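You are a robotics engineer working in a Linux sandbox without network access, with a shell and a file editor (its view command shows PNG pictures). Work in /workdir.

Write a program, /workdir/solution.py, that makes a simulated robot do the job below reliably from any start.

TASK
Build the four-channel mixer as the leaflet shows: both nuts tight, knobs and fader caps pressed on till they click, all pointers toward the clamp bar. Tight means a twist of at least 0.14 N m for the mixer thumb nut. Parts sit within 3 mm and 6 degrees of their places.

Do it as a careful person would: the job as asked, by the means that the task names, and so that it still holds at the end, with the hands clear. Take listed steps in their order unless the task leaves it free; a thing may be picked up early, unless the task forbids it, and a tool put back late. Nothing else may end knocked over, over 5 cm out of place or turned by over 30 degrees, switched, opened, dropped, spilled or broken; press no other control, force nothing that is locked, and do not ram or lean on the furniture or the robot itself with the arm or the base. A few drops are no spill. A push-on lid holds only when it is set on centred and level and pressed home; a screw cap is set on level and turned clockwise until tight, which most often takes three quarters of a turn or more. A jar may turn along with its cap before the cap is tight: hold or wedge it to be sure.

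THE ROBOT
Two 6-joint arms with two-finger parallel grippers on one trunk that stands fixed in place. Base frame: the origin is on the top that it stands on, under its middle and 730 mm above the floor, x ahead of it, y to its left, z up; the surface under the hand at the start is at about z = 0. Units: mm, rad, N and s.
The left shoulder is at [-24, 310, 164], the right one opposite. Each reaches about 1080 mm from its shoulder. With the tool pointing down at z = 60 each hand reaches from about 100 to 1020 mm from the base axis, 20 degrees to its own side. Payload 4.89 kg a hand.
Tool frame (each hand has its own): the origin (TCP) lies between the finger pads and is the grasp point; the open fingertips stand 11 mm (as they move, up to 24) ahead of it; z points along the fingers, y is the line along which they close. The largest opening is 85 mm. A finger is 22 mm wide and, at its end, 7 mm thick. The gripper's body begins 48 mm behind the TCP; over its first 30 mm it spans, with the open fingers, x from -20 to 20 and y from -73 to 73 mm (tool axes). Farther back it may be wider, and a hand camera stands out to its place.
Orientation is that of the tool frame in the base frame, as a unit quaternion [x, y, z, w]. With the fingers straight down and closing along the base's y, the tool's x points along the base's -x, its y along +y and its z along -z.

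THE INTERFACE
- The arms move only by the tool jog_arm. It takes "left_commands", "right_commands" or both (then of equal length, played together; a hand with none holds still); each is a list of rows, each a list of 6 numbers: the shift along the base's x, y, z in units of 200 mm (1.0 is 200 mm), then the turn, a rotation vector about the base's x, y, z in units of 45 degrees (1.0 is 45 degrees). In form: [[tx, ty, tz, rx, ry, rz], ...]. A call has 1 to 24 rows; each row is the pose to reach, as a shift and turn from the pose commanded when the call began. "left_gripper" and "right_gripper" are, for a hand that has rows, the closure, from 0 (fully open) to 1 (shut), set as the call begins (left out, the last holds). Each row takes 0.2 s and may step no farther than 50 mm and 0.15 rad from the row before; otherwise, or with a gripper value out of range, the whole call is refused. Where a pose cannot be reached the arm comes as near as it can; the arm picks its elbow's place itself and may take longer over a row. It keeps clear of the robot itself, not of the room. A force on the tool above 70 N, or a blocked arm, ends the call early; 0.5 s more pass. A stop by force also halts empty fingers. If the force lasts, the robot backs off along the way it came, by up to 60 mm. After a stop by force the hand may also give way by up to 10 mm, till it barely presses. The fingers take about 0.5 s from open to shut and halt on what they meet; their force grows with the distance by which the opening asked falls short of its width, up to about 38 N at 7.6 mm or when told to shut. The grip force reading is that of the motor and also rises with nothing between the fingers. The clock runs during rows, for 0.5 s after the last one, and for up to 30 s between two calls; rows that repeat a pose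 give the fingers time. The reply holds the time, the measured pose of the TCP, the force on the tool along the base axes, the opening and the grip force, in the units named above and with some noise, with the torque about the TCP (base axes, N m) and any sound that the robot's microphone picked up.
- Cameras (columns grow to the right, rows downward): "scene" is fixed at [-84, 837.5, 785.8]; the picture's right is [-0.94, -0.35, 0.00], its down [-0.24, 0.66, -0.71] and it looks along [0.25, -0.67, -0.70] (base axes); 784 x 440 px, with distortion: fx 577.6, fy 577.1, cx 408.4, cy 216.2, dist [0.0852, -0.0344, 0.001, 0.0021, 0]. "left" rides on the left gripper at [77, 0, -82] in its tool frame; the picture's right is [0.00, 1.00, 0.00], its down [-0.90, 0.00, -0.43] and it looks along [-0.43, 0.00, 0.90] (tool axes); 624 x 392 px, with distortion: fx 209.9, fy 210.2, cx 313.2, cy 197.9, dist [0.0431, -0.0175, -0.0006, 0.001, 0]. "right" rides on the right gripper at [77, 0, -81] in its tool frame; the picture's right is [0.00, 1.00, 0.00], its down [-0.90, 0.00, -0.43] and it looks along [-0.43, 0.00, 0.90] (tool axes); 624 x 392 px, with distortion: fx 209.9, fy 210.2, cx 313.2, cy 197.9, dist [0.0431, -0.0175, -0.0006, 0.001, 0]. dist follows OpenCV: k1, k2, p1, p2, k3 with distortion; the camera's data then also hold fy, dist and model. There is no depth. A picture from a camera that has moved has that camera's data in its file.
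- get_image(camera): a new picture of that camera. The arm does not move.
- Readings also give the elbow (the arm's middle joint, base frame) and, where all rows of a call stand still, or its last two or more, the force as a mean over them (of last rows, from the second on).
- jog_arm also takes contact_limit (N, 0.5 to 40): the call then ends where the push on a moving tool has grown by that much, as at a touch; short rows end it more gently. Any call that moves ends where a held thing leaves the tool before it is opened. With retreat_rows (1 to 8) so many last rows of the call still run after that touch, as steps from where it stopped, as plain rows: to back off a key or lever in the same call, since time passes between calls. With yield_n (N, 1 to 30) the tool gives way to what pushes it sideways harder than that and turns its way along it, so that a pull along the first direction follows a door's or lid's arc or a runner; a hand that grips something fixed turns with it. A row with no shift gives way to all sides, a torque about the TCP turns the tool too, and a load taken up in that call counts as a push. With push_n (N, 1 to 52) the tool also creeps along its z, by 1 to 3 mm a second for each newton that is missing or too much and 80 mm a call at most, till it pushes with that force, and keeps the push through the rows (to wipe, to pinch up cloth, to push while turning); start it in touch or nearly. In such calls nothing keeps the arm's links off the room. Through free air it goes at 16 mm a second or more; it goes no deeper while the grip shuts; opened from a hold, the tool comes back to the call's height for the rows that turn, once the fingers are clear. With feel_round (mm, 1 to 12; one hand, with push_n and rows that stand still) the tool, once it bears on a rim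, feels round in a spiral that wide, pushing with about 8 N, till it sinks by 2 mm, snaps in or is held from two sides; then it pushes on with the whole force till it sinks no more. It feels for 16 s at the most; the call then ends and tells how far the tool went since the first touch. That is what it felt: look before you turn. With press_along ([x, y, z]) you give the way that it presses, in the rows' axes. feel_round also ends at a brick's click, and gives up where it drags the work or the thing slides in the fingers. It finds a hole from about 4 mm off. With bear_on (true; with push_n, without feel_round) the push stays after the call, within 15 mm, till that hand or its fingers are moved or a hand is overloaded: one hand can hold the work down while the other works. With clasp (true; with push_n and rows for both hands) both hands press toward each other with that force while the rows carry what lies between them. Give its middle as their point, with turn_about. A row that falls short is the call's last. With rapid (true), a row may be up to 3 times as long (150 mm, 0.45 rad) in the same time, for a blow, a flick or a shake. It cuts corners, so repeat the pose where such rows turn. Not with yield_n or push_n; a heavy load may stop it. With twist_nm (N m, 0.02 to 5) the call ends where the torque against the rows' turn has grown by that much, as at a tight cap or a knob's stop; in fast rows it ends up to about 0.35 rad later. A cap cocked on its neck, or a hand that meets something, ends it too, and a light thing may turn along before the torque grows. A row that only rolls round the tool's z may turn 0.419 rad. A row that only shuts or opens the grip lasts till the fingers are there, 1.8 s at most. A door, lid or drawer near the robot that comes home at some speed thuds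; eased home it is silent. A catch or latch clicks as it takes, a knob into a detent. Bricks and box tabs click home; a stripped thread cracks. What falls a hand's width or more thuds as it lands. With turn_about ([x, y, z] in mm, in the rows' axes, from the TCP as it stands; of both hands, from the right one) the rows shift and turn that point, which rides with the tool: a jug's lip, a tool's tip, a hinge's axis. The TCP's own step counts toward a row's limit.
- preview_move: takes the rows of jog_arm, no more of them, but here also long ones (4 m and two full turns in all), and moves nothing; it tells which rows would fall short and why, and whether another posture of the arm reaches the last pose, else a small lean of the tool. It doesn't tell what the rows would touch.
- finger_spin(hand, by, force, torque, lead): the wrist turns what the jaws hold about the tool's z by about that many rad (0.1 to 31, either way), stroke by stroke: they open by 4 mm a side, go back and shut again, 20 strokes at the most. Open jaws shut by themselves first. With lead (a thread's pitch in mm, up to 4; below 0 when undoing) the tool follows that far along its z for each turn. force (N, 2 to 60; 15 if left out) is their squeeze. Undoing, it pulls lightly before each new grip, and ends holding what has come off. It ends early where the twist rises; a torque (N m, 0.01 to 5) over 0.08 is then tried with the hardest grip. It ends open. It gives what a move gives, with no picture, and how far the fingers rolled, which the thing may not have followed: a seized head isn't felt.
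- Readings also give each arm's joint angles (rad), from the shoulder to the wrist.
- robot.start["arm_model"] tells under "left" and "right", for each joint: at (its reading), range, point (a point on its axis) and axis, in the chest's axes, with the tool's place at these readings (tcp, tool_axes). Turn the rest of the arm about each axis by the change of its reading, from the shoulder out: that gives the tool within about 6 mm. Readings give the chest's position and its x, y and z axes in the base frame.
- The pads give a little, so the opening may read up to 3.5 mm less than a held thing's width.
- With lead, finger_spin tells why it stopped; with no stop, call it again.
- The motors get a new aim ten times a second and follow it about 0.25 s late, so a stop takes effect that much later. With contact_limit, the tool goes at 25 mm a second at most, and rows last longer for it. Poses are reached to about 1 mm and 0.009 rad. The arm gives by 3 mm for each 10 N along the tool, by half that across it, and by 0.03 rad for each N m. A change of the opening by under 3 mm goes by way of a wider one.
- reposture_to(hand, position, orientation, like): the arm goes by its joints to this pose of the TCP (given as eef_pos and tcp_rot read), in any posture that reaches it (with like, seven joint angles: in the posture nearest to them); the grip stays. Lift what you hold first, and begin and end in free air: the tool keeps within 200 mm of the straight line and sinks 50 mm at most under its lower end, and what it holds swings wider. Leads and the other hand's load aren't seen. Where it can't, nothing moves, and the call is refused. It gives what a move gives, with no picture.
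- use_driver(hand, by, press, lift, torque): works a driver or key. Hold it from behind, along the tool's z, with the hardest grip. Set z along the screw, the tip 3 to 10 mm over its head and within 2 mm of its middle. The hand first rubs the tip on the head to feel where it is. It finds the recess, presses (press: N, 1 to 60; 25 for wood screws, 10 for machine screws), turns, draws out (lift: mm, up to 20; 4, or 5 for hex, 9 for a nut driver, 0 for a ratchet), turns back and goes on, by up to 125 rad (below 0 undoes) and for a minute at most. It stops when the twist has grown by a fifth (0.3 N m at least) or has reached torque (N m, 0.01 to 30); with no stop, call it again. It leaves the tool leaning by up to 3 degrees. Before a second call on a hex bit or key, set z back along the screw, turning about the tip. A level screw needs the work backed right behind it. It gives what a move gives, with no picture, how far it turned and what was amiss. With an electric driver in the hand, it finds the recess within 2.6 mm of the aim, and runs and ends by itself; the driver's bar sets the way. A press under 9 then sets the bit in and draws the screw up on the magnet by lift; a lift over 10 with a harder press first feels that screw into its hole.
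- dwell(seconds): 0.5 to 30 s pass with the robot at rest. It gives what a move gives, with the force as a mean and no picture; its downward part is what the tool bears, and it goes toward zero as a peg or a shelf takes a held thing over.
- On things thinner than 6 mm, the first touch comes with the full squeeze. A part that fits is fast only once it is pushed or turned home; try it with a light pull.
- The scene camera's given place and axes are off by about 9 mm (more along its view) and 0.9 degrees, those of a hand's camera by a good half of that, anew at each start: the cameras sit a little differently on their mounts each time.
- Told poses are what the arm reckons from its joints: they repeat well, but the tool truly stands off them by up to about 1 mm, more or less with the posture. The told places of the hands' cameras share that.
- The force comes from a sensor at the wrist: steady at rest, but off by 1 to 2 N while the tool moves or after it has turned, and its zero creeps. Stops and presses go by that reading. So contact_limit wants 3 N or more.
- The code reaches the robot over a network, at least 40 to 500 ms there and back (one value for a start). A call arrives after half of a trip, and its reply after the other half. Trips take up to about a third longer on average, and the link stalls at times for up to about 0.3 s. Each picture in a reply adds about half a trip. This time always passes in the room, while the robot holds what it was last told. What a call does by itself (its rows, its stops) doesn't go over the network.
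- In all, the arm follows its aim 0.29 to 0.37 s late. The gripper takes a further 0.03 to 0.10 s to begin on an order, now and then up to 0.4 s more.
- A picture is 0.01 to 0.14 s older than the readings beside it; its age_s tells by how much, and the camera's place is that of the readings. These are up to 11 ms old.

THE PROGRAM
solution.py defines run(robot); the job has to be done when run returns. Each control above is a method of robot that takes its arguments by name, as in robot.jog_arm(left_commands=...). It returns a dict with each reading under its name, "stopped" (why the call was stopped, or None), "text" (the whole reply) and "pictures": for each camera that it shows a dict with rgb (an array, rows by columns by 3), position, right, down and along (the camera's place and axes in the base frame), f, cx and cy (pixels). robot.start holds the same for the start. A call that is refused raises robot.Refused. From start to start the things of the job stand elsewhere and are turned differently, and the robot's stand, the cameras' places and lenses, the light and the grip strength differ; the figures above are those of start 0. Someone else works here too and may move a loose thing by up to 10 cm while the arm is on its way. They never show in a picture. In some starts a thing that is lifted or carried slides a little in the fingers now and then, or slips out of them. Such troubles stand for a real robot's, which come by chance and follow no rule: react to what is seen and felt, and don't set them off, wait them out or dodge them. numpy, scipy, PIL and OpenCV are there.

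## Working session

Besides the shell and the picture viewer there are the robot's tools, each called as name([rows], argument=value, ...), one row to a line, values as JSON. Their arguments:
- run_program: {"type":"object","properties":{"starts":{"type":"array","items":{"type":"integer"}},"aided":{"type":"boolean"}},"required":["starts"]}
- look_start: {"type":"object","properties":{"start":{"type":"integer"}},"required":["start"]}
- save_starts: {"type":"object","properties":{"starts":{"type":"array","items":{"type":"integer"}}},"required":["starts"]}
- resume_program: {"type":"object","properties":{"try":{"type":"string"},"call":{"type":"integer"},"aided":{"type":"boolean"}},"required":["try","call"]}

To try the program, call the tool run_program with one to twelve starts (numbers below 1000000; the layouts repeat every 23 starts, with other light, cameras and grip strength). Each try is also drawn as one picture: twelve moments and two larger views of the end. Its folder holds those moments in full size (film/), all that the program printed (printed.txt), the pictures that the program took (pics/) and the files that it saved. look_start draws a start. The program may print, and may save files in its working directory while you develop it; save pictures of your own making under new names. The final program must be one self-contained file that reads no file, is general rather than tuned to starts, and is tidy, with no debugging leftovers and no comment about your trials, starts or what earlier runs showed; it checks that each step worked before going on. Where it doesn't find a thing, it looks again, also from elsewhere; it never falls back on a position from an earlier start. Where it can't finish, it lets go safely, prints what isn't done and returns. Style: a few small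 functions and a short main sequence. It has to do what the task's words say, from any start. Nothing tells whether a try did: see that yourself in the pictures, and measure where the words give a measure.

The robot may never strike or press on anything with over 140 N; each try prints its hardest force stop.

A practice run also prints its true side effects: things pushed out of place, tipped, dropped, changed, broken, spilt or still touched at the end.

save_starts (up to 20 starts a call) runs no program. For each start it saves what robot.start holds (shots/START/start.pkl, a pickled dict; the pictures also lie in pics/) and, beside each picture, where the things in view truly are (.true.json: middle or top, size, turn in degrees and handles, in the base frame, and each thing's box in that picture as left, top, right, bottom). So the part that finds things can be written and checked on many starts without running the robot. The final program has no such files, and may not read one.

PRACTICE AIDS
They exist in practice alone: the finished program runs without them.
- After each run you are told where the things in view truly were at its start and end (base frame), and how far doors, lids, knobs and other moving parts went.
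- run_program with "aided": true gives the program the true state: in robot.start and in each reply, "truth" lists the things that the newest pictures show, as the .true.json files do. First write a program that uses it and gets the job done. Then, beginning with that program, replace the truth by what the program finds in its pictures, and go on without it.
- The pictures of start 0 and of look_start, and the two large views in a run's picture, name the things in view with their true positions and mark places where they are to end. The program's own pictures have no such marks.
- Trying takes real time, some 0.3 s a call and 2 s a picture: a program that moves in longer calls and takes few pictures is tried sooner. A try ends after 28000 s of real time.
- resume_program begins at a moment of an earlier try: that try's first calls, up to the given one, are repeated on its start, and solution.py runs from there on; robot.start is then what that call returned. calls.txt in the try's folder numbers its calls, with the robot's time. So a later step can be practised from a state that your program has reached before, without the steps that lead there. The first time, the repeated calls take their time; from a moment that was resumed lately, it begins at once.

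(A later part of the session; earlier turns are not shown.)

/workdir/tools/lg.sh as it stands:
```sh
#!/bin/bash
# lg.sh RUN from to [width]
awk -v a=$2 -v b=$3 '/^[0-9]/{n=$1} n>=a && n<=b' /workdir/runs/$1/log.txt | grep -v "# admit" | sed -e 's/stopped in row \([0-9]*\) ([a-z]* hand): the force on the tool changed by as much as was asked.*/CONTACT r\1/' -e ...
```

run_program(starts=[0,21,16,7], aided=true)

```text
start 0: the program ran to its end; ended at 965 s after 494 calls; force stops 1, the hardest at 70 N; side effects: none; picture: runs/018_start0/film.png
truly, at the start (base frame, mm): red channel strip middle [293.0, 331.0, 35.0], turned -88.0 degrees; yellow channel strip middle [293.0, 195.0, 35.0], turned -91.0 degrees; green channel strip middle [290.0, 471.0, 31.0], turned 17.0 degrees; blue channel strip middle [293.0, 263.0, 35.0], turned -92.0 degrees; clamp bar middle [217.0, -230.0, 14.0], turned -90.0 degrees; mixer thumb nut middle [317.0, -359.0, 16.0], turned -100.0 degrees; red mixer knob middle [403.0, -379.0, 9.0], turned -26.0 degrees; yellow mixer knob middle [312.0, -195.0, 18.0], turned 121.0 degrees; green mixer knob middle [469.0, -30.0, 9.0], turned -57.0 degrees; green mixer knob middle [406.0, -304.0, 9.0], turned -91.0 degrees; blue mixer knob middle [454.0, -267.0, 9.0], turned 5.0 degrees; blue mixer knob middle [171.0, -18.0, 8.0], turned 94.0 degrees; fader cap middle [448.0, -80.0, 7.0], turned 151.0 degrees; fader cap middle [408.0, -104.0, 11.0], turned 64.0 degrees; fader cap middle [470.0, -127.0, 7.0], turned 147.0 degrees; fader cap middle [153.0, -217.0, 7.0], turned -77.0 degrees
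truly, at the end (base frame, mm): red channel strip middle [294.0, 90.0, 46.0], turned -90.0 degrees; yellow channel strip middle [293.0, 52.0, 46.0], turned -90.0 degrees; green channel strip middle [293.0, 14.0, 46.0], turned -90.0 degrees; blue channel strip middle [293.0, -24.0, 46.0], turned -91.0 degrees; clamp bar middle [352.0, 32.0, 59.0], turned -90.0 degrees; mixer thumb nut middle [352.0, -63.0, 71.0], turned -136.0 degrees; mixer thumb nut middle [354.0, 129.0, 71.0], turned -113.0 degrees; red mixer knob middle [293.0, 90.0, 63.0], turned -90.0 degrees; red mixer knob middle [326.0, 90.0, 63.0], turned -94.0 degrees; yellow mixer knob middle [292.0, 52.0, 63.0], turned -91.0 degrees; yellow mixer knob middle [325.0, 52.0, 63.0], turned -91.0 degrees; green mixer knob middle [325.0, 14.0, 63.0], turned -87.0 degrees; green mixer knob middle [292.0, 14.0, 63.0], turned -88.0 degrees; blue mixer knob middle [325.0, -24.0, 63.0], turned -88.0 degrees; blue mixer knob middle [292.0, -24.0, 63.0], turned -92.0 degrees; fader cap middle [257.0, 52.0, 62.0], turned 90.0 degrees
The mixer is built.
calls 494 clock 964.8 cpu 122

start 21: the program ran to its end; ended at 589 s after 157 calls; force stops 0; side effects: none; picture: runs/018_start21/film.png
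truly, at the start (base frame, mm): red channel strip middle [193.0, 245.0, 35.0], turned -1.0 degrees; yellow channel strip middle [293.0, 95.0, 35.0], turned -91.0 degrees; green channel strip middle [291.0, 375.0, 31.0], turned -152.0 degrees; blue channel strip middle [293.0, 163.0, 35.0], turned -92.0 degrees; clamp bar middle [180.0, -199.0, 5.0], turned 89.0 degrees; mixer thumb nut middle [466.0, -393.0, 7.0], turned -25.0 degrees; mixer thumb nut middle [280.0, -447.0, 16.0], turned 142.0 degrees; red mixer knob middle [439.0, -469.0, 9.0], turned -31.0 degrees; red mixer knob middle [446.0, -97.0, 9.0], turned 30.0 degrees; yellow mixer knob middle [476.0, -216.0, 9.0], turned 128.0 degrees; yellow mixer knob middle [416.0, -529.0, 9.0], turned -83.0 degrees; green mixer knob middle [90.0, -227.0, 9.0], turned -131.0 degrees; green mixer knob middle [417.0, -155.0, 9.0], turned 29.0 degrees; blue mixer knob middle [296.0, -537.0, 9.0], turned -74.0 degrees; blue mixer knob middle [383.0, -495.0, 8.0], turned 169.0 degrees; fader cap middle [116.0, -13.0, 7.0], turned -79.0 degrees
truly, at the end (base frame, mm): red channel strip middle [288.0, -8.0, 46.0], turned -88.0 degrees; yellow channel strip middle [289.0, -46.0, 46.0], turned -88.0 degrees; green channel strip middle [290.0, -84.0, 46.0], turned -88.0 degrees; blue channel strip middle [290.0, -122.0, 46.0], turned -88.0 degrees; clamp bar middle [180.0, -199.0, 5.0], turned 89.0 degrees; mixer thumb nut middle [466.0, -393.0, 7.0], turned -25.0 degrees; mixer thumb nut middle [280.0, -447.0, 16.0], turned 142.0 degrees; red mixer knob middle [439.0, -469.0, 9.0], turned -31.0 degrees; red mixer knob middle [446.0, -97.0, 9.0], turned 30.0 degrees; yellow mixer knob middle [476.0, -216.0, 9.0], turned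 128.0 degrees; yellow mixer knob middle [416.0, -529.0, 9.0], turned -83.0 degrees; green mixer knob middle [90.0, -227.0, 9.0], turned -131.0 degrees; green mixer knob middle [417.0, -155.0, 9.0], turned 29.0 degrees; blue mixer knob middle [296.0, -537.0, 9.0], turned -74.0 degrees; blue mixer knob middle [383.0, -495.0, 8.0], turned 169.0 degrees; fader cap middle [116.0, -13.0, 7.0], turned -79.0 degrees
Stopped: the clamp bar won't go to its place. Not done: clamp bar, thumb nut, thumb nut, red knob, red knob, yellow knob, yellow knob, green knob, green knob, blue knob, blue knob, fader cap, fader cap, fader cap, fader cap.
calls 157 clock 588.6 cpu 416

start 16: the program ran to its end; ended at 1105 s after 518 calls; force stops 0; side effects: none; picture: runs/018_start16/film.png
truly, at the start (base frame, mm): red channel strip middle [293.0, 281.0, 35.0], turned -88.0 degrees; yellow channel strip middle [293.0, 145.0, 35.0], turned -91.0 degrees; green channel strip middle [313.0, 424.0, 18.0], turned 90.0 degrees; blue channel strip middle [293.0, 213.0, 35.0], turned -92.0 degrees; clamp bar middle [447.0, -369.0, 5.0], turned 91.0 degrees; mixer thumb nut middle [115.0, -147.0, 7.0], turned -40.0 degrees; mixer thumb nut middle [461.0, -225.0, 7.0], turned 157.0 degrees; red mixer knob middle [165.0, -217.0, 9.0], turned 168.0 degrees; red mixer knob middle [231.0, -407.0, 18.0], turned 173.0 degrees; yellow mixer knob middle [447.0, -142.0, 9.0], turned 32.0 degrees; yellow mixer knob middle [431.0, -13.0, 9.0], turned 124.0 degrees; green mixer knob middle [407.0, -177.0, 9.0], turned -14.0 degrees; green mixer knob middle [132.0, -41.0, 9.0], turned 119.0 degrees; blue mixer knob middle [273.0, -477.0, 9.0], turned -120.0 degrees; blue mixer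 knob middle [276.0, -345.0, 18.0], turned -11.0 degrees; fader cap middle [345.0, -237.0, 16.0], turned -141.0 degrees
truly, at the end (base frame, mm): red channel strip middle [292.0, 38.0, 46.0], turned -90.0 degrees; yellow channel strip middle [293.0, 0.0, 46.0], turned -90.0 degrees; green channel strip middle [292.0, -37.0, 46.0], turned -90.0 degrees; blue channel strip middle [292.0, -76.0, 46.0], turned -90.0 degrees; clamp bar middle [352.0, -20.0, 59.0], turned 90.0 degrees; mixer thumb nut middle [353.0, 77.0, 71.0], turned -68.0 degrees; mixer thumb nut middle [352.0, -115.0, 71.0], turned 141.0 degrees; red mixer knob middle [324.0, 38.0, 63.0], turned -93.0 degrees; red mixer knob middle [291.0, 38.0, 63.0], turned -88.0 degrees; yellow mixer knob middle [292.0, 0.0, 63.0], turned -90.0 degrees; yellow mixer knob middle [325.0, 0.0, 63.0], turned -91.0 degrees; green mixer knob middle [291.0, -37.0, 63.0], turned -89.0 degrees; green mixer knob middle [324.0, -37.0, 63.0], turned -89.0 degrees; blue mixer knob middle [291.0, -76.0, 63.0], turned -89.0 degrees; blue mixer knob middle [324.0, -76.0, 63.0], turned -88.0 degrees; fader cap middle [257.0, 0.0, 62.0], turned -89.0 degrees
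The mixer is built.
calls 518 clock 1105.0 cpu 151

start 7: the program ran to its end; ended at 2848 s after 523 calls; force stops 0; side effects: none; picture: runs/018_start7/film.png
truly, at the start (base frame, mm): red channel strip middle [293.0, 331.0, 35.0], turned -88.0 degrees; yellow channel strip middle [144.0, 206.0, 26.0], turned 160.0 degrees; green channel strip middle [325.0, 468.0, 31.0], turned -20.0 degrees; blue channel strip middle [293.0, 263.0, 35.0], turned -92.0 degrees; clamp bar middle [223.0, -392.0, 12.0], turned 85.0 degrees; mixer thumb nut middle [447.0, -266.0, 7.0], turned -97.0 degrees; mixer thumb nut middle [484.0, -95.0, 7.0], turned -6.0 degrees; red mixer knob middle [406.0, -148.0, 9.0], turned -179.0 degrees; red mixer knob middle [353.0, -398.0, 9.0], turned 91.0 degrees; yellow mixer knob middle [486.0, -348.0, 9.0], turned 115.0 degrees; yellow mixer knob middle [354.0, -272.0, 18.0], turned -5.0 degrees; green mixer knob middle [147.0, -136.0, 9.0], turned -30.0 degrees; green mixer knob middle [113.0, -22.0, 9.0], turned 78.0 degrees; blue mixer knob middle [434.0, -74.0, 9.0], turned -102.0 degrees; blue mixer knob middle [317.0, -318.0, 18.0], turned 79.0 degrees; fader cap middle [270.0, -419.0, 7.0], turned 31.0 degrees
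truly, at the end (base frame, mm): red channel strip middle [294.0, 90.0, 46.0], turned -90.0 degrees; yellow channel strip middle [294.0, 51.0, 46.0], turned -90.0 degrees; green channel strip middle [294.0, 14.0, 46.0], turned -90.0 degrees; blue channel strip middle [294.0, -24.0, 46.0], turned -90.0 degrees; clamp bar middle [354.0, 32.0, 59.0], turned 89.0 degrees; mixer thumb nut middle [353.0, -64.0, 71.0], turned -127.0 degrees; mixer thumb nut middle [354.0, 128.0, 71.0], turned -128.0 degrees; red mixer knob middle [406.0, -148.0, 9.0], turned -179.0 degrees; red mixer knob middle [353.0, -398.0, 9.0], turned 91.0 degrees; yellow mixer knob middle [486.0, -348.0, 9.0], turned 115.0 degrees; yellow mixer knob middle [354.0, -272.0, 18.0], turned -5.0 degrees; green mixer knob middle [147.0, -136.0, 9.0], turned -30.0 degrees; green mixer knob middle [113.0, -22.0, 9.0], turned 78.0 degrees; blue mixer knob middle [434.0, -74.0, 9.0], turned -102.0 degrees; blue mixer knob middle [317.0, -318.0, 18.0], turned 79.0 degrees; fader cap middle [270.0, -419.0, 7.0], turned 31.0 degrees
Stopped: the thumb nut won't go to its place. Not done: thumb nut, red knob, red knob, yellow knob, yellow knob, green knob, green knob, blue knob, blue knob, fader cap, fader cap, fader cap, fader cap.
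calls 523 clock 2847.8 cpu 1896
```

View /workdir/runs/018_start0/film.png

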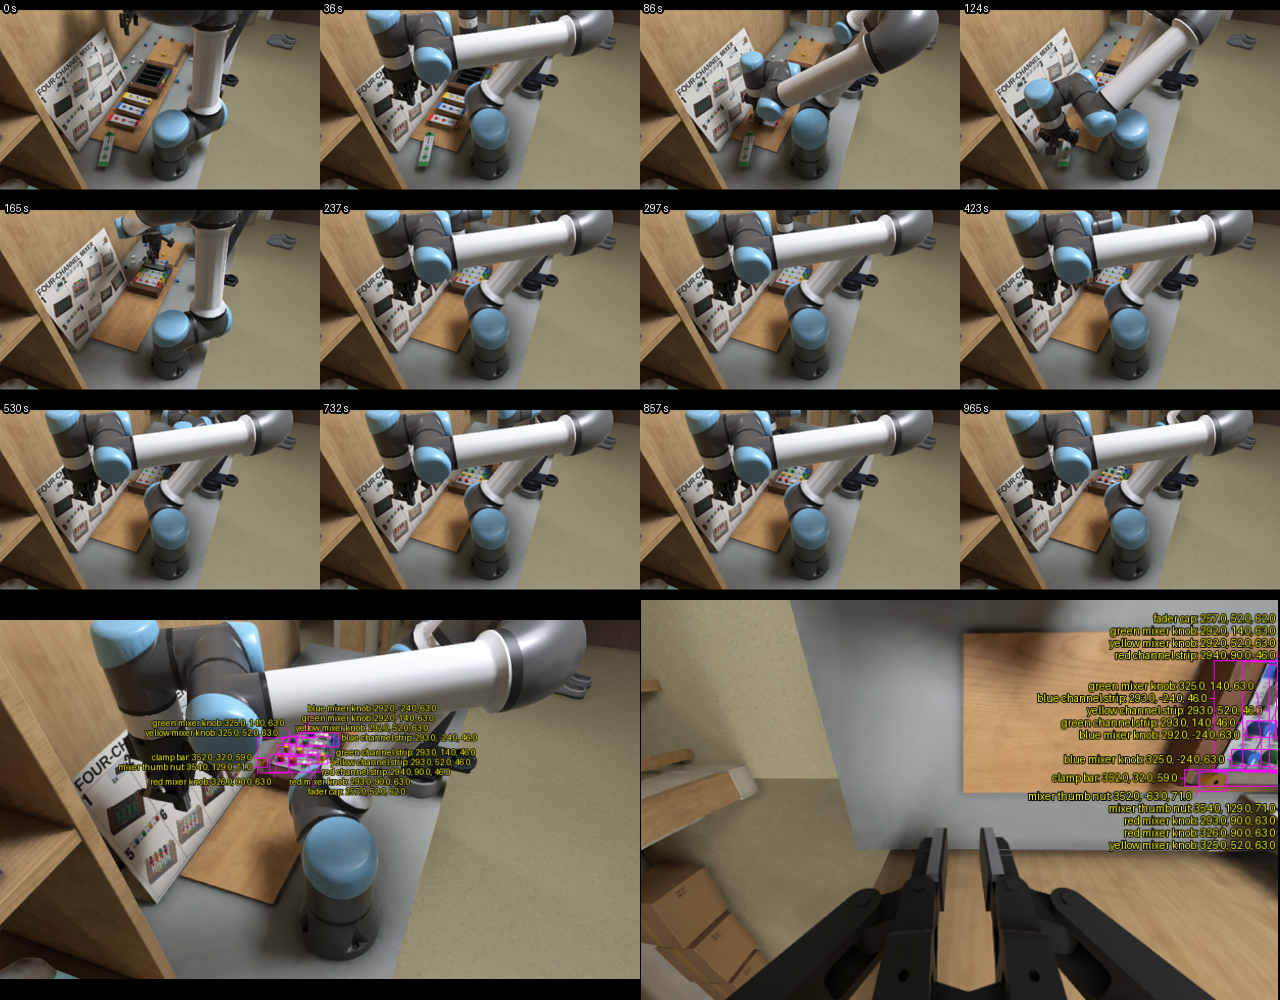

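```bash
cd /workdir; for r in 0 16; do echo == $r; grep -n "STEP\|FAILED\|NONE\|NOPLAN\|force on the tool [a-z]* \(over\|above\)\|thud\|left the tool\|70 N" runs/018_start$r/log.txt | cut -c1-170; done
```

```text
== 0
60:=== STEP 0 red strip call 39 t 52.0
85:=== STEP 1 yellow strip call 52 t 98.6
110:=== STEP 2 green strip call 65 t 118.1
137:=== STEP 3 blue strip call 80 t 150.2
162:=== STEP 4 clamp bar call 93 t 171.8
189:   # fetch FAILED 
190:112 203s r find>go g=0.0 n=10 [296.5 -291.6 73.8 y-141 t1] gap 0.0 F [-0.3, 0.1, -0.5] Tz 0.01 stopped in row 2 (right hand): the held thing left the tool; the comman
199:   # fetch FAILED 
240:=== STEP 5 thumb nut call 140 t 241.7
286:=== STEP 6 thumb nut call 174 t 362.9
336:=== STEP 7 red knob call 212 t 504.2
378:=== STEP 8 red knob call 237 t 549.2
403:=== STEP 9 yellow knob call 250 t 569.8
429:=== STEP 10 yellow knob call 264 t 590.1
454:=== STEP 11 green knob call 277 t 611.1
495:=== STEP 12 green knob call 301 t 651.2
536:=== STEP 13 blue knob call 325 t 686.9
578:=== STEP 14 blue knob call 350 t 728.5
651:=== STEP 15 fader cap call 393 t 812.9
693:=== STEP 16 fader cap call 418 t 853.0
701:423 861s r fetch g=0.0 n=1 [449.0 -79.2 32.8 y62 t0] gap 12.1 F [-1.5, 1.0, 7.6] Tz -0.02 stops so far: 1, the hardest at 70 N | stopped in row 1 (right hand): the fo
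702:424 862s r fetch>let_go g=24.0 n=2 [449.3 -80.3 30.3 y62 t0] gap 24.0 F [0.3, 0.5, -0.1] Tz -0.02 stops so far: 1, the hardest at 70 N
703:425 864s r fetch>let_go n=2 [448.9 -80.5 66.1 y62 t0] gap 24.0 F [0.0, 0.1, -0.8] Tz -0.01 stops so far: 1, the hardest at 70 N
704:   # fetch FAILED 
706:426 865s r fetch>come_down>go g=24.0 n=2 [448.7 -80.6 63.7 y62 t0] gap 24.0 F [0.4, 0.6, -0.1] Tz -0.01 stops so far: 1, the hardest at 70 N
710:428 867s r fetch>come_down n=1 [449.4 -80.4 51.5 y61 t0] gap 24.0 F [0.3, 0.3, -0.1] Tz -0.01 stops so far: 1, the hardest at 70 N
711:429 868s r fetch contact_limit=8 n=2 [448.5 -80.9 29.5 y61 t0] gap 24.0 F [0.0, 0.3, 0.3] Tz 0.0 stops so far: 1, the hardest at 70 N
712:430 870s r fetch g=0.0 n=1 [448.5 -80.9 29.5 y61 t0] gap 12.1 F [-0.1, 0.3, 0.3] Tz 0.01 stops so far: 1, the hardest at 70 N
713:431 871s r fetch n=2 [449.0 -80.5 65.4 y61 t0] gap 12.1 F [0.0, 0.3, -0.2] Tz 0.0 stops so far: 1, the hardest at 70 N
715:432 874s r line_up>go n=12 [257.3 51.7 103.5 y0 t0] gap 12.1 F [-1.8, 4.0, 0.4] Tz -0.04 stops so far: 1, the hardest at 70 N
719:434 876s r line_up>go n=2 [251.8 52.0 104.4 y-1 t0] gap 12.1 F [-1.3, 3.7, 0.0] Tz -0.03 stops so far: 1, the hardest at 70 N
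723:436 878s r line_up n=1 [252.9 52.4 97.2 y1 t0] gap 12.1 F [-1.6, 3.6, 0.5] Tz -0.01 stops so far: 1, the hardest at 70 N
725:437 879s r press_on>lower contact_limit=4 n=2 [252.2 51.7 85.3 y1 t1] gap 12.1 F [-0.2, 0.1, 1.5] Tz -0.02 stops so far: 1, the hardest at 70 N | stopped in row 2 (ri
726:438 881s r press_on push_n=20 n=4 [252.4 51.7 84.1 y0 t1] gap 12.1 F [-3.9, -4.7, 21.3] Tz -0.04 heard: snap | stops so far: 1, the hardest at 70 N
728:439 883s r let_go g=18.1 n=2 [252.3 51.7 84.1 y0 t0] gap 18.5 F [-0.2, 0.0, -0.4] Tz -0.01 stops so far: 1, the hardest at 70 N
729:440 884s r let_go n=2 [252.0 51.4 112.9 y0 t0] gap 18.5 F [-0.2, 0.7, -0.9] Tz -0.02 stops so far: 1, the hardest at 70 N
734:=== STEP 17 fader cap call 441 t 884.1
736:442 889s r fetch>come_down>go g=32.0 n=9 [152.1 -217.5 66.7 y-76 t15] gap 32.3 F [-2.4, 5.6, 0.2] Tz 0.0 stops so far: 1, the hardest at 70 N
740:444 891s r fetch>come_down n=1 [152.4 -216.3 52.1 y-77 t15] gap 32.3 F [-1.6, 5.4, 0.5] Tz -0.02 stops so far: 1, the hardest at 70 N
741:445 892s r fetch contact_limit=8 n=2 [153.0 -216.2 30.4 y-77 t15] gap 32.3 F [0.3, -0.1, 0.0] Tz -0.01 stops so far: 1, the hardest at 70 N
742:446 894s r fetch g=0.0 n=1 [153.0 -216.2 30.4 y-77 t15] gap 20.0 F [0.2, -0.3, -0.3] Tz 0.0 stops so far: 1, the hardest at 70 N
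743:447 895s r fetch n=2 [152.8 -216.0 66.3 y-77 t15] gap 20.0 F [-0.1, 0.1, -0.9] Tz 0.0 stops so far: 1, the hardest at 70 N
745:448 897s r set_down>go n=4 [273.6 -156.9 59.5 y-61 t15] gap 20.0 F [-0.6, -0.5, -0.4] Tz 0.03 stops so far: 1, the hardest at 70 N
748:450 899s r set_down contact_limit=4 n=2 [273.1 -156.7 39.4 y-61 t15] gap 20.0 F [0.6, 0.0, 0.3] Tz -0.01 stops so far: 1, the hardest at 70 N | stopped in row 2 (righ
749:451 901s r set_down>let_go g=32.0 n=2 [273.1 -156.7 39.4 y-61 t15] gap 31.9 F [0.5, 0.1, 0.2] Tz -0.01 stops so far: 1, the hardest at 70 N
750:452 902s r set_down>let_go n=2 [273.5 -156.6 75.5 y-61 t15] gap 31.9 F [1.0, 0.0, -0.6] Tz -0.04 stops so far: 1, the hardest at 70 N
752:453 904s r fetch>come_down>go g=24.0 n=7 [275.2 -157.5 75.6 y30 t0] gap 24.0 F [3.2, -5.9, -0.3] Tz 0.03 stops so far: 1, the hardest at 70 N
757:455 906s r fetch>come_down n=1 [273.7 -157.0 61.0 y28 t0] gap 24.0 F [3.4, -5.7, 0.0] Tz 0.02 stops so far: 1, the hardest at 70 N
758:456 908s r fetch contact_limit=8 n=2 [273.2 -157.3 39.3 y28 t0] gap 24.0 F [0.0, -0.2, 0.0] Tz 0.0 stops so far: 1, the hardest at 70 N
759:457 909s r fetch g=0.0 n=1 [273.1 -157.3 39.3 y28 t0] gap 12.1 F [-0.2, -0.1, 0.4] Tz 0.0 stops so far: 1, the hardest at 70 N
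760:458 910s r fetch n=2 [273.7 -157.5 75.4 y28 t0] gap 12.1 F [-0.3, -0.6, -0.5] Tz -0.01 stops so far: 1, the hardest at 70 N
762:459 913s r line_up>go n=8 [257.3 14.2 103.6 y-0 t0] gap 12.1 F [-1.1, 1.7, 0.2] Tz -0.01 stops so far: 1, the hardest at 70 N
766:461 915s r line_up n=1 [256.4 13.7 99.4 y2 t0] gap 12.1 F [-0.7, 1.3, 0.5] Tz -0.02 stops so far: 1, the hardest at 70 N
768:462 916s r press_on>lower contact_limit=4 n=2 [257.4 14.3 85.9 y2 t0] gap 12.1 F [-0.3, -0.5, 0.9] Tz 0.0 stops so far: 1, the hardest at 70 N | stopped in row 2 (rig
769:463 918s r press_on push_n=20 n=4 [256.8 14.3 84.9 y2 t0] gap 12.1 F [-3.7, -4.3, 18.4] Tz 0.0 heard: snap | stops so far: 1, the hardest at 70 N
771:464 920s r let_go g=18.1 n=2 [256.8 14.3 84.9 y2 t0] gap 18.5 F [0.1, -0.2, -0.5] Tz -0.01 stops so far: 1, the hardest at 70 N
772:465 921s r let_go n=2 [257.0 14.2 113.5 y2 t0] gap 18.5 F [0.1, 0.0, -0.7] Tz -0.01 stops so far: 1, the hardest at 70 N
777:=== STEP 18 fader cap call 466 t 921.1
778:467 926s r study>go g=0.0 n=11 [410.6 -72.4 99.9 y120 t26] gap 0.0 F [1.6, -6.0, 0.4] Tz 0.19 stops so far: 1, the hardest at 70 N
783:469 930s r fetch>come_down>go g=18.0 n=5 [409.3 -102.9 67.3 y146 t15] gap 18.0 F [4.1, -7.2, -2.0] Tz 0.19 stops so far: 1, the hardest at 70 N
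787:471 932s r fetch>come_down n=1 [408.9 -104.2 51.8 y146 t15] gap 18.0 F [4.2, -6.5, -1.8] Tz 0.16 stops so far: 1, the hardest at 70 N
788:472 934s r fetch contact_limit=8 n=2 [409.0 -104.3 32.1 y146 t15] gap 17.6 F [3.0, -0.2, 2.9] Tz 0.05 stops so far: 1, the hardest at 70 N
789:473 935s r fetch g=0.0 n=1 [408.4 -104.1 31.1 y146 t15] gap 12.1 F [0.0, -0.6, 3.2] Tz 0.01 stops so far: 1, the hardest at 70 N
790:474 936s r fetch n=2 [407.6 -104.0 66.3 y146 t15] gap 12.1 F [-0.1, -0.1, -0.7] Tz -0.01 stops so far: 1, the hardest at 70 N
792:475 938s r set_down>go n=5 [300.9 -195.7 59.1 y144 t15] gap 12.1 F [0.1, 0.3, -0.5] Tz -0.01 stops so far: 1, the hardest at 70 N
795:477 941s r set_down contact_limit=4 n=2 [301.2 -195.6 39.8 y144 t15] gap 12.1 F [-0.1, -0.5, 0.3] Tz 0.01 stops so far: 1, the hardest at 70 N | stopped in row 2 (rig
796:478 942s r set_down>let_go g=24.1 n=2 [301.2 -195.6 39.8 y144 t15] gap 24.4 F [-0.1, -0.5, 0.2] Tz 0.02 stops so far: 1, the hardest at 70 N
797:479 943s r set_down>let_go n=2 [301.0 -195.6 75.9 y144 t15] gap 24.4 F [-0.2, -0.4, -0.3] Tz 0.01 stops so far: 1, the hardest at 70 N
799:480 944s r fetch>come_down>go g=24.0 n=2 [300.0 -194.8 75.7 y144 t0] gap 24.4 F [-1.0, -0.8, 0.7] Tz 0.0 stops so far: 1, the hardest at 70 N
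803:482 946s r fetch>come_down n=1 [301.0 -195.8 61.5 y144 t0] gap 24.4 F [-1.3, -0.8, 1.1] Tz 0.0 stops so far: 1, the hardest at 70 N
804:483 948s r fetch contact_limit=8 n=2 [301.2 -195.7 39.6 y144 t0] gap 24.4 F [-0.2, 0.2, 0.3] Tz 0.0 stops so far: 1, the hardest at 70 N
805:484 949s r fetch g=0.0 n=1 [301.1 -195.7 39.6 y144 t0] gap 12.1 F [0.1, 0.3, 0.0] Tz 0.0 stops so far: 1, the hardest at 70 N
806:485 950s r fetch n=2 [301.0 -195.9 75.1 y144 t0] gap 12.1 F [0.1, -0.5, -0.4] Tz -0.01 stops so far: 1, the hardest at 70 N
808:486 953s r line_up>go n=8 [258.2 -24.1 104.1 y180 t0] gap 12.1 F [0.6, -0.9, -0.3] Tz -0.01 stops so far: 1, the hardest at 70 N
812:488 954s r line_up n=1 [257.9 -22.8 98.5 y180 t0] gap 12.1 F [0.1, -0.4, -0.1] Tz 0.01 stops so far: 1, the hardest at 70 N
814:489 956s r press_on>lower contact_limit=4 n=2 [257.8 -23.7 85.9 y180 t0] gap 12.1 F [-0.3, -0.1, 1.1] Tz -0.02 stops so far: 1, the hardest at 70 N | stopped in row 2
815:490 958s r press_on push_n=20 n=4 [257.6 -23.5 84.6 y180 t0] gap 12.1 F [-6.7, -4.9, 19.7] Tz -0.02 heard: snap | stops so far: 1, the hardest at 70 N
817:491 960s r let_go g=18.1 n=2 [257.5 -23.5 84.6 y180 t0] gap 18.5 F [-0.2, 0.0, 0.1] Tz 0.0 stops so far: 1, the hardest at 70 N
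818:492 961s r let_go n=2 [258.1 -23.8 113.9 y180 t0] gap 18.5 F [0.4, 0.1, 0.2] Tz -0.01 stops so far: 1, the hardest at 70 N
823:494 965s r withdraw>go n=11 [330.4 -367.9 249.8 y-0 t0] gap 18.5 F [-3.3, 8.0, 1.0] Tz -0.09 stops so far: 1, the hardest at 70 N
== 16
60:=== STEP 0 red strip call 39 t 57.8
85:=== STEP 1 yellow strip call 52 t 101.8
111:=== STEP 2 green strip call 66 t 124.9
171:104 209s l line_up>go n=24 [290.6 253.8 118.2 y-48 t0] gap 0.0 F [-0.2, 1.9, -2.8] Tz 0.0 stopped in row 8 (left hand): the held thing left the tool; the commanded po
172:   # line_up FAILED 
173:   # build_in FAILED 
202:=== STEP 3 blue strip call 120 t 237.4
227:=== STEP 4 clamp bar call 133 t 259.4
239:   # fetch FAILED 
245:   # fetch FAILED 
251:   # fetch FAILED 
296:=== STEP 5 thumb nut call 171 t 349.8
302:   # fetch FAILED 
348:=== STEP 6 thumb nut call 207 t 477.2
398:=== STEP 7 red knob call 245 t 620.9
442:=== STEP 8 red knob call 272 t 673.7
483:=== STEP 9 yellow knob call 296 t 718.5
527:=== STEP 10 yellow knob call 323 t 770.1
554:=== STEP 11 green knob call 338 t 799.0
580:=== STEP 12 green knob call 352 t 824.5
622:=== STEP 13 blue knob call 377 t 866.6
663:=== STEP 14 blue knob call 401 t 906.5
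704:=== STEP 15 fader cap call 425 t 945.7
747:=== STEP 16 fader cap call 451 t 992.8
773:=== STEP 17 fader cap call 465 t 1015.1
817:=== STEP 18 fader cap call 492 t 1060.8
```

```bash
cd /workdir; sed -i "s/| sed -e /| sed -e 's\/stops so far: [0-9]*, the hardest at [0-9]* N\\\\( | \\\\)\\\\?\/\/' -e /" tools/lg.sh; cat tools/lg.sh | tail -1 | cut -c1-260; grep STEP runs/018_start7/log.txt; grep STEP runs/018_start21/log.txt;  tools/lg.sh 018_start21 64 157 200 | tail -75
```

```text
awk -v a=$2 -v b=$3 '/^[0-9]/{n=$1} n>=a && n<=b' /workdir/runs/$1/log.txt | grep -v "# admit" | sed -e 's/stops so far: [0-9]*, the hardest at [0-9]* N\( | \)\?//' -e 's/stopped in row \([0-9]*\) ([a-z]* hand): the force on the tool changed by as much as was 
=== STEP 0 red strip call 39 t 54.1
=== STEP 1 yellow strip call 52 t 105.4
=== STEP 2 green strip call 76 t 152.5
=== STEP 3 blue strip call 89 t 176.3
=== STEP 4 clamp bar call 102 t 197.9
=== STEP 5 thumb nut call 127 t 242.9
=== STEP 6 thumb nut call 161 t 365.9
=== STEP 0 red strip call 39 t 45.9
=== STEP 1 yellow strip call 64 t 109.7
=== STEP 2 green strip call 79 t 146.6
=== STEP 3 blue strip call 94 t 187.7
=== STEP 4 clamp bar call 127 t 234.0
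120 225s l fetch n=2 [299.3 176.2 96.8 y-150 t0] gap 36.9 F [0.5, 0.1, -1.1] Tz 0.0 
   # fetch OK 
121 228s l line_up>go n=11 [290.3 -122.1 113.9 y-179 t0] gap 36.9 F [0.2, 0.1, -1.2] Tz 0.0 
122 PIC left line_up
   # measure_hold True [ 0.35  0.17 17.89] [ 0.  -0.   0.2] [291.4 -122.1 96.2 y1 t0] E(0.4 -0.1 0.2 y0.3 T0) 
   # follow_case True 289.9 -64.3 1.63 
123 229s l line_up n=1 [291.0 -120.9 110.0 y-178 t0] gap 36.9 F [-0.2, -0.2, -1.2] Tz -0.01 
   # line_up [291.2 -121.2 71.9 y-178 t0] 
124 232s l lay_in>lower cl=4 n=2 [290.3 -121.8 76.6 y-178 t0] gap 36.9 F [-0.4, -0.2, 0.9] Tz 0.07 CONTACT r2
   # lay_in OK 
125 233s l let_go g=42.9 n=2 [290.3 -121.8 76.5 y-178 t0] gap 43.1 F [0.3, 0.0, 0.4] Tz -0.01 
126 234s l let_go n=2 [290.0 -121.2 112.4 y-178 t0] gap 43.1 F [0.3, 0.1, -0.2] Tz -0.02 
127 PIC left 
   # follow_case True 289.9 -64.4 1.60 
   # sits_right OK E(1.5 0.6 0.0 y-0.4 T0) 
   # build_in OK 
=== STEP 4 clamp bar call 127 t 234.0
   # plan clamp bar [181.5 -199.0 5.0 y179 t0] s0.62 E(1.5 -0.0 -0.0 y0.1 T0) right w0 o0 c2.7 [181.5 -199.0 34.8 y0 t0] -> [155.5 -184.0 5.0 y179 t0] (25s cpu)
128 262s l drag>come_down>go>go g=0.0 n=11 [329.3 331.9 249.4 y0 t0] gap 0.0 F [-0.6, -4.4, 4.3] Tz 0.08 
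129 264s r drag>come_down>go g=0.0 n=10 [180.6 -200.0 70.9 y-0 t0] gap 0.0 F [0.3, -0.3, 0.1] Tz 0.01 
130 PIC right drag>come_down
   # review clamp bar [181.5 -199.0 5.0 y179 t0] s0.62 E(1.5 -0.0 -0.0 y0.1 T0) -> True missing [] 
   # plan clamp bar [181.0 -199.0 5.0 y179 t0] s0.65 E(1.0 -0.0 -0.0 y0.1 T0) right w0 o0 c2.3 [181.0 -199.0 34.8 y-0 t0] -> [166.0 -173.0 5.0 y179 t0] (23s cpu)
131 290s r drag>come_down>go g=0.0 n=2 [180.9 -199.1 71.0 y-0 t0] gap 0.0 F [-0.2, -0.1, 0.1] Tz 0.01 
132 PIC right drag>come_down
   # review clamp bar [181.0 -199.0 5.0 y179 t0] s0.65 E(1.0 -0.0 -0.0 y0.1 T0) -> True missing [] 
   # plan clamp bar [181.0 -199.2 5.0 y179 t0] s0.68 E(1.0 -0.2 -0.0 y0.2 T0) right w0 o0 c2.3 [181.0 -199.2 34.8 y0 t0] -> [166.0 -173.2 5.0 y179 t0] (22s cpu)
133 313s r drag>come_down>go g=0.0 n=2 [180.9 -199.1 69.9 y-0 t0] gap 0.0 F [-0.1, 0.0, 0.2] Tz 0.0 
134 PIC right drag>come_down
   # review clamp bar [181.0 -199.2 5.0 y179 t0] s0.68 E(1.0 -0.2 -0.0 y0.2 T0) -> True missing [] 
   # plan clamp bar [180.9 -199.0 5.0 y179 t0] s0.69 E(0.9 -0.0 -0.0 y0.2 T0) right w0 o0 c2.2 [180.9 -199.0 34.8 y-0 t0] -> [165.9 -173.0 5.0 y179 t0] (23s cpu)
135 338s r drag>come_down>go g=0.0 n=2 [181.0 -199.1 71.0 y0 t0] gap 0.0 F [0.1, -0.1, 0.0] Tz -0.01 
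136 PIC right drag>come_down
   # review clamp bar [180.9 -199.0 5.0 y179 t0] s0.69 E(0.9 -0.0 -0.0 y0.2 T0) -> True missing [] 
   # plan clamp bar [180.9 -199.2 5.0 y179 t0] s0.69 E(0.9 -0.2 -0.0 y0.2 T0) right w0 o0 c2.2 [180.9 -199.2 34.8 y-0 t0] -> [165.9 -173.2 5.0 y179 t0] (24s cpu)
137 364s r drag>come_down>go g=0.0 n=2 [180.9 -199.2 70.9 y-0 t1] gap 0.0 F [-0.1, -0.3, -0.1] Tz 0.0 
138 PIC right drag>come_down
   # review clamp bar [180.9 -199.2 5.0 y179 t0] s0.69 E(0.9 -0.2 -0.0 y0.2 T0) -> True missing [] 
   # plan clamp bar [180.9 -199.3 5.0 y179 t0] s0.69 E(0.9 -0.3 -0.0 y0.2 T0) right w0 o0 c2.3 [180.9 -199.3 34.8 y-0 t0] -> [165.9 -173.3 5.0 y179 t0] (24s cpu)
139 389s r drag>come_down>go g=0.0 n=2 [179.9 -198.8 70.7 y-0 t0] gap 0.0 F [0.1, 0.1, -0.3] Tz 0.0 
140 PIC right drag>come_down
   # review clamp bar [180.9 -199.3 5.0 y179 t0] s0.69 E(0.9 -0.3 -0.0 y0.2 T0) -> True missing [] 
   # plan clamp bar [180.9 -199.3 5.0 y179 t0] s0.69 E(0.9 -0.3 -0.0 y0.2 T0) right w0 o0 c2.3 [180.9 -199.3 34.8 y0 t0] -> [165.9 -173.3 5.0 y179 t0] (23s cpu)
141 414s r drag>come_down>go g=0.0 n=2 [181.0 -199.3 70.7 y-0 t0] gap 0.0 F [-0.3, -0.2, -0.2] Tz 0.02 
142 PIC right drag>come_down
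   # review clamp bar [180.9 -199.3 5.0 y179 t0] s0.69 E(0.9 -0.3 -0.0 y0.2 T0) -> True missing [] 
   # plan clamp bar [181.0 -199.2 5.0 y179 t0] s0.69 E(1.0 -0.2 -0.0 y0.2 T0) right w0 o0 c2.3 [181.0 -199.2 34.8 y0 t0] -> [166.0 -173.2 5.0 y179 t0] (22s cpu)
143 438s r drag>come_down>go g=0.0 n=2 [181.0 -199.3 70.6 y0 t0] gap 0.0 F [-0.1, -0.1, -0.6] Tz 0.01 
144 PIC right drag>come_down
   # review clamp bar [181.0 -199.2 5.0 y179 t0] s0.69 E(1.0 -0.2 -0.0 y0.2 T0) -> True missing [] 
   # plan clamp bar [181.0 -199.2 5.0 y179 t0] s0.68 E(1.0 -0.2 -0.0 y0.2 T0) right w0 o0 c2.3 [181.0 -199.2 34.8 y0 t0] -> [166.0 -173.2 5.0 y179 t0] (23s cpu)
145 463s r drag>come_down>go g=0.0 n=2 [181.0 -199.3 70.6 y-0 t0] gap 0.0 F [-0.5, 0.1, -0.1] Tz 0.01 
146 PIC right drag>come_down
   # review clamp bar [181.0 -199.2 5.0 y179 t0] s0.68 E(1.0 -0.2 -0.0 y0.2 T0) -> True missing [] 
   # plan clamp bar [181.0 -199.2 5.0 y179 t0] s0.69 E(1.0 -0.2 -0.0 y0.2 T0) right w0 o0 c2.3 [181.0 -199.2 34.8 y-0 t0] -> [166.0 -173.2 5.0 y179 t0] (23s cpu)
147 487s r drag>come_down>go g=0.0 n=2 [181.0 -199.3 70.6 y-0 t0] gap 0.0 F [-0.1, 0.1, -0.4] Tz 0.0 
148 PIC right drag>come_down
   # review clamp bar [181.0 -199.2 5.0 y179 t0] s0.69 E(1.0 -0.2 -0.0 y0.2 T0) -> True missing [] 
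   # plan clamp bar [181.0 -199.2 5.0 y179 t0] s0.69 E(1.0 -0.2 -0.0 y0.2 T0) right w0 o0 c2.3 [181.0 -199.2 34.8 y0 t0] -> [166.0 -173.2 5.0 y179 t0] (23s cpu)
149 512s r drag>come_down>go g=0.0 n=2 [180.7 -199.6 70.8 y0 t0] gap 0.0 F [0.2, 0.3, -0.6] Tz 0.0 
150 PIC right drag>come_down
   # review clamp bar [181.0 -199.2 5.0 y179 t0] s0.69 E(1.0 -0.2 -0.0 y0.2 T0) -> True missing [] 
   # plan clamp bar [181.0 -199.2 5.0 y179 t0] s0.69 E(1.0 -0.2 -0.0 y0.2 T0) right w0 o0 c2.3 [181.0 -199.2 34.8 y-0 t0] -> [166.0 -173.2 5.0 y179 t0] (23s cpu)
151 537s r drag>come_down>go g=0.0 n=2 [180.7 -199.6 70.8 y-0 t0] gap 0.0 F [0.2, -0.4, 0.0] Tz 0.01 
152 PIC right drag>come_down
   # review clamp bar [181.0 -199.2 5.0 y179 t0] s0.69 E(1.0 -0.2 -0.0 y0.2 T0) -> True missing [] 
   # plan clamp bar [181.0 -199.2 5.0 y179 t0] s0.69 E(1.0 -0.2 -0.0 y0.2 T0) right w0 o0 c2.3 [181.0 -199.2 34.8 y0 t0] -> [166.0 -173.2 5.0 y179 t0] (23s cpu)
153 562s r drag>come_down>go g=0.0 n=2 [181.0 -198.8 70.7 y-0 t0] gap 0.0 F [-0.2, -0.2, -0.4] Tz -0.01 
154 PIC right drag>come_down
   # review clamp bar [181.0 -199.2 5.0 y179 t0] s0.69 E(1.0 -0.2 -0.0 y0.2 T0) -> True missing [] 
   # plan clamp bar [181.0 -199.2 5.0 y179 t0] s0.70 E(1.0 -0.2 -0.0 y0.2 T0) right w0 o0 c2.3 [181.0 -199.2 34.8 y-0 t0] -> [166.0 -173.2 5.0 y179 t0] (22s cpu)
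155 585s r drag>come_down>go g=0.0 n=2 [180.7 -199.6 70.7 y-0 t0] gap 0.0 F [-0.2, -0.1, -0.1] Tz -0.01 
156 PIC right drag>come_down
   # review clamp bar [181.0 -199.2 5.0 y179 t0] s0.70 E(1.0 -0.2 -0.0 y0.2 T0) -> True missing [] 
157 589s r withdraw>go n=10 [329.7 -468.8 250.2 y0 t0] gap 0.0 F [-0.4, -0.2, -0.5] Tz 0.0 
```

```bash
cd /workdir; tools/lg.sh 018_start21 57 119 200 | grep -v "PIC\|let_go\|fetch OK\|build_in OK\|lay_in OK"
```

```text
57 103s l line_up>go n=17 [292.8 -11.2 114.2 y-0 t0] gap 36.9 F [0.1, 2.8, -5.0] Tz -0.07 
   # measure_hold True [ 1.13  0.24 16.87] [-0.  -0.  -0.2] [292.6 -10.6 97.5 y-0 t0] E(0.6 0.4 0.5 y-0.3 T0) 
   # follow_case True 293.4 -67.9 -0.12 
59 104s l line_up n=1 [294.7 -10.3 108.7 y-0 t0] gap 36.9 F [0.0, 2.6, -4.6] Tz -0.04 
   # line_up [294.7 -11.1 70.8 y-0 t0] 
60 105s l lay_in>lower cl=4 n=2 [293.4 -11.1 99.6 y-0 t0] gap 36.9 F [0.7, 0.1, -0.7] Tz -0.01 CONTACT r2
61 107s l lay_in>lower cl=4 n=2 [294.0 -11.3 76.4 y-0 t0] gap 36.9 F [-0.9, 0.5, 1.6] Tz 0.06 CONTACT r2
   # follow_case True 293.4 -67.8 -0.10 
   # sits_right OK E(0.5 0.2 -0.0 y-0.1 T0) 
=== STEP 1 yellow strip call 64 t 109.7
   # plan yellow strip [293.6 94.7 43.0 y-1 t0] s0.64 E(0.6 -0.3 0.0 y-0.1 T0) left w37 o49 c0.4 [293.6 94.7 60.9 y-1 t0] -> place 
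65 111s l fetch>come_down>go g=49.0 n=3 [293.2 94.2 96.3 y-1 t0] gap 49.3 F [-0.2, 0.2, 0.1] Tz -0.01 
   # review yellow strip [293.6 94.7 43.0 y-1 t0] s0.64 E(0.6 -0.3 0.0 y-0.1 T0) -> True missing [] 
67 114s l fetch>come_down n=1 [292.9 95.2 82.2 y-1 t0] gap 49.3 F [-0.4, 0.2, 0.3] Tz 0.01 
68 115s l fetch cl=8 n=2 [293.0 94.5 61.0 y-1 t0] gap 49.3 F [0.7, -0.6, -0.1] Tz 0.0 
69 117s l fetch g=0.0 n=1 [292.9 94.6 61.2 y-1 t0] gap 36.9 F [1.0, 0.1, 0.2] Tz 0.03 
70 118s l fetch n=2 [292.5 94.6 96.9 y-1 t0] gap 36.9 F [0.9, -0.1, -2.2] Tz -0.01 
71 121s l line_up>go n=9 [292.8 -48.9 114.8 y-0 t0] gap 36.9 F [0.4, -0.4, -1.1] Tz 0.02 
   # measure_hold True [ 0.2   0.18 17.89] [-0.  -0.  -0.3] [293.1 -48.7 97.0 y0 t0] E(0.1 0.3 0.0 y0.1 T0) 
   # follow_case True 293.3 -68.0 -0.15 
73 122s l line_up n=1 [292.8 -48.8 109.8 y-0 t0] gap 36.9 F [0.3, -0.8, -2.2] Tz 0.01 
   # line_up [293.6 -49.1 71.9 y-0 t0] 
74 123s l lay_in>lower cl=4 n=2 [293.2 -49.1 100.6 y-1 t1] gap 36.9 F [0.1, 0.7, -0.8] Tz -0.02 CONTACT r2
75 124s l lay_in>lower cl=4 n=2 [293.0 -49.2 100.7 y-1 t0] gap 36.9 F [-0.5, 0.6, -0.6] Tz 0.0 CONTACT r2
76 143s l lay_in>feel_in push_n=10 feel_round=3 n=2 [288.8 -46.5 76.0 y-1 t1] gap 37.5 F [-1.0, -3.1, 7.5] Tz 1.18 the left: [-4.4, 3.1, -0.5]
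   # follow_case True 291.2 -64.8 1.45 
   # sits_right OK E(0.7 0.2 -0.0 y-0.5 T0) 
=== STEP 2 green strip call 79 t 146.6
   # plan green strip [291.2 376.1 40.2 y-62 t5] s0.58 E(0.3 -0.5 1.2 y-0.2 T6) left w37 o49 c0.9 [291.1 377.6 58.0 y-62 t5] -> place 
80 149s l fetch>come_down>go g=49.0 n=9 [290.2 377.3 93.8 y-62 t5] gap 49.6 F [-0.2, 1.7, -1.5] Tz -0.02 
   # review green strip [291.2 376.1 40.2 y-62 t5] s0.58 E(0.3 -0.5 1.2 y-0.2 T6) -> True missing [] 
82 152s l fetch>come_down n=1 [290.1 377.4 79.0 y-62 t5] gap 49.6 F [0.1, 1.9, -1.5] Tz -0.02 
83 153s l fetch cl=8 n=2 [290.7 377.5 57.8 y-62 t5] gap 49.6 F [0.3, -0.4, -0.1] Tz 0.0 
84 155s l fetch g=0.0 n=1 [290.5 377.4 58.0 y-62 t5] gap 36.9 F [-0.1, -0.3, -0.1] Tz 0.01 
85 156s l fetch n=2 [289.9 377.0 93.0 y-62 t5] gap 36.9 F [0.1, 0.0, -1.3] Tz 0.01 
86 160s l line_up>go n=14 [290.1 -84.4 115.5 y1 t0] gap 36.9 F [-0.2, -2.2, 1.3] Tz 0.04 
   # measure_hold True [ 0.84  0.25 17.89] [-0.  -0.  -0.1] [290.3 -83.8 97.6 y2 t0] E(0.2 0.1 1.6 y0.6 T1) 
   # follow_case True 290.8 -64.4 1.95 
88 161s l line_up n=1 [291.6 -83.6 109.1 y1 t0] gap 36.9 F [0.6, -2.0, 1.3] Tz 0.05 
   # line_up [292.4 -83.6 71.9 y2 t0] 
89 163s l lay_in>lower cl=4 n=2 [291.6 -84.0 100.8 y2 t0] gap 36.9 F [-1.5, 0.3, -1.3] Tz 0.04 CONTACT r2
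90 164s l lay_in>lower cl=4 n=2 [291.4 -83.7 100.4 y2 t0] gap 36.9 F [-1.3, 0.2, -0.7] Tz 0.03 CONTACT r2
91 185s l lay_in>feel_in push_n=10 feel_round=3 n=2 [288.9 -84.1 76.4 y1 t0] gap 37.2 F [-5.9, 2.8, 8.9] Tz 0.01 the left: [-2.9, -0.1, -0.1]
   # follow_case True 289.6 -64.2 1.59 
   # sits_right OK E(0.2 0.8 0.0 y0.6 T0) 
=== STEP 3 blue strip call 94 t 187.7
   # plan blue strip [294.1 162.6 43.0 y-2 t0] s0.61 E(1.1 -0.4 0.0 y-0.3 T0) left w37 o49 c0.5 [294.1 162.6 60.9 y-2 t0] -> place 
95 190s l fetch>come_down>go g=49.0 n=6 [292.8 162.1 96.3 y-2 t0] gap 49.3 F [-0.2, -0.7, 0.2] Tz -0.01 
   # review blue strip [294.1 162.6 43.0 y-2 t0] s0.61 E(1.1 -0.4 0.0 y-0.3 T0) -> True missing [] 
97 192s l fetch>come_down n=1 [293.1 163.7 83.5 y-2 t0] gap 49.3 F [0.1, -0.2, 0.7] Tz 0.0 
98 194s l fetch cl=8 n=2 [292.9 163.3 61.1 y-2 t0] gap 49.3 F [-0.5, 0.3, 0.1] Tz 0.01 
99 195s l fetch g=0.0 n=1 [292.8 163.2 61.4 y-2 t0] gap 36.9 F [-0.5, -0.1, -0.3] Tz -0.02 
100 196s l fetch n=2 [292.6 163.4 97.1 y-2 t0] gap 36.9 F [-0.4, -0.7, -1.9] Tz -0.01 
101 198s l line_up>go n=11 [304.5 47.3 139.9 y-1 t0] gap 0.0 F [0.3, -0.1, -0.2] Tz 0.02 stopped in row 5 (left hand): the held thing left the tool
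   # line_up FAILED 
   # build_in FAILED 
102 200s l find>go g=0.0 n=4 [318.8 162.7 199.9 y0 t15] gap 0.0 F [-1.0, 0.1, -0.9] Tz 0.01 
   # plan blue strip [306.5 67.0 45.8 y2 t1] s0.67 E(-0.6 0.8 2.8 y-0.5 T0) left w8 o20 c3.6 [245.7 66.0 78.2 y-88 t1] -> [299.3 176.1 43.2 y30 t0] (4s cpu)
104 207s l fetch>come_down>go g=20.0 n=7 [245.2 65.8 114.2 y-88 t1] gap 20.1 F [0.2, 2.4, -3.7] Tz -0.05 
   # review blue strip [306.5 67.0 45.8 y2 t1] s0.67 E(-0.6 0.8 2.8 y-0.5 T0) -> True missing [] 
106 209s l fetch>come_down n=1 [246.1 65.6 99.3 y-89 t2] gap 20.1 F [0.2, 3.0, -3.6] Tz -0.05 
107 210s l fetch cl=8 n=2 [245.4 65.7 76.9 y-89 t2] gap 20.1 F [-0.7, 0.5, -0.3] Tz -0.02 
108 211s l fetch g=0.0 n=1 [245.3 65.7 77.0 y-89 t2] gap 8.1 F [-0.7, 0.4, 0.0] Tz 0.02 
109 212s l fetch n=2 [245.9 66.0 113.5 y-89 t2] gap 8.1 F [-0.6, -0.4, -2.0] Tz -0.01 
110 214s l set_down>go n=5 [245.4 144.9 94.6 y-60 t0] gap 8.1 F [-0.4, -0.9, -0.3] Tz 0.02 
   # measure_hold True [-0.6  62.45 33.78] [-0.   0.  -0.4] [300.7 175.6 61.1 y30 t0] E(0.7 0.6 0.1 y0.5 T1) 
112 216s l set_down cl=4 n=1 [245.5 145.5 77.5 y-60 t0] gap 8.1 F [0.0, -0.1, 0.7] Tz 0.0 CONTACT r1
   # plan blue strip [300.7 175.6 43.2 y30 t0] s1.00 E(0.7 0.6 -17.8 y0.5 T1) left w37 o49 c0.6 [300.7 175.7 61.1 y-150 t0] -> place 
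115 220s l fetch>come_down>go g=49.0 n=6 [300.7 175.3 96.9 y-149 t0] gap 49.3 F [0.0, 2.0, -1.9] Tz -0.05 
   # review blue strip [300.7 175.6 43.2 y30 t0] s1.00 E(0.7 -0.4 0.2 y0.5 T0) -> True missing [] 
117 221s l fetch>come_down n=1 [299.4 176.3 82.7 y-150 t0] gap 49.3 F [-0.2, 2.1, -1.5] Tz -0.05 
118 223s l fetch cl=8 n=2 [299.2 176.1 60.9 y-150 t0] gap 49.3 F [-0.1, 0.1, 0.1] Tz 0.01 
119 224s l fetch g=0.0 n=1 [299.1 176.1 61.1 y-150 t0] gap 36.9 F [0.1, 0.7, 0.0] Tz 0.01 
```

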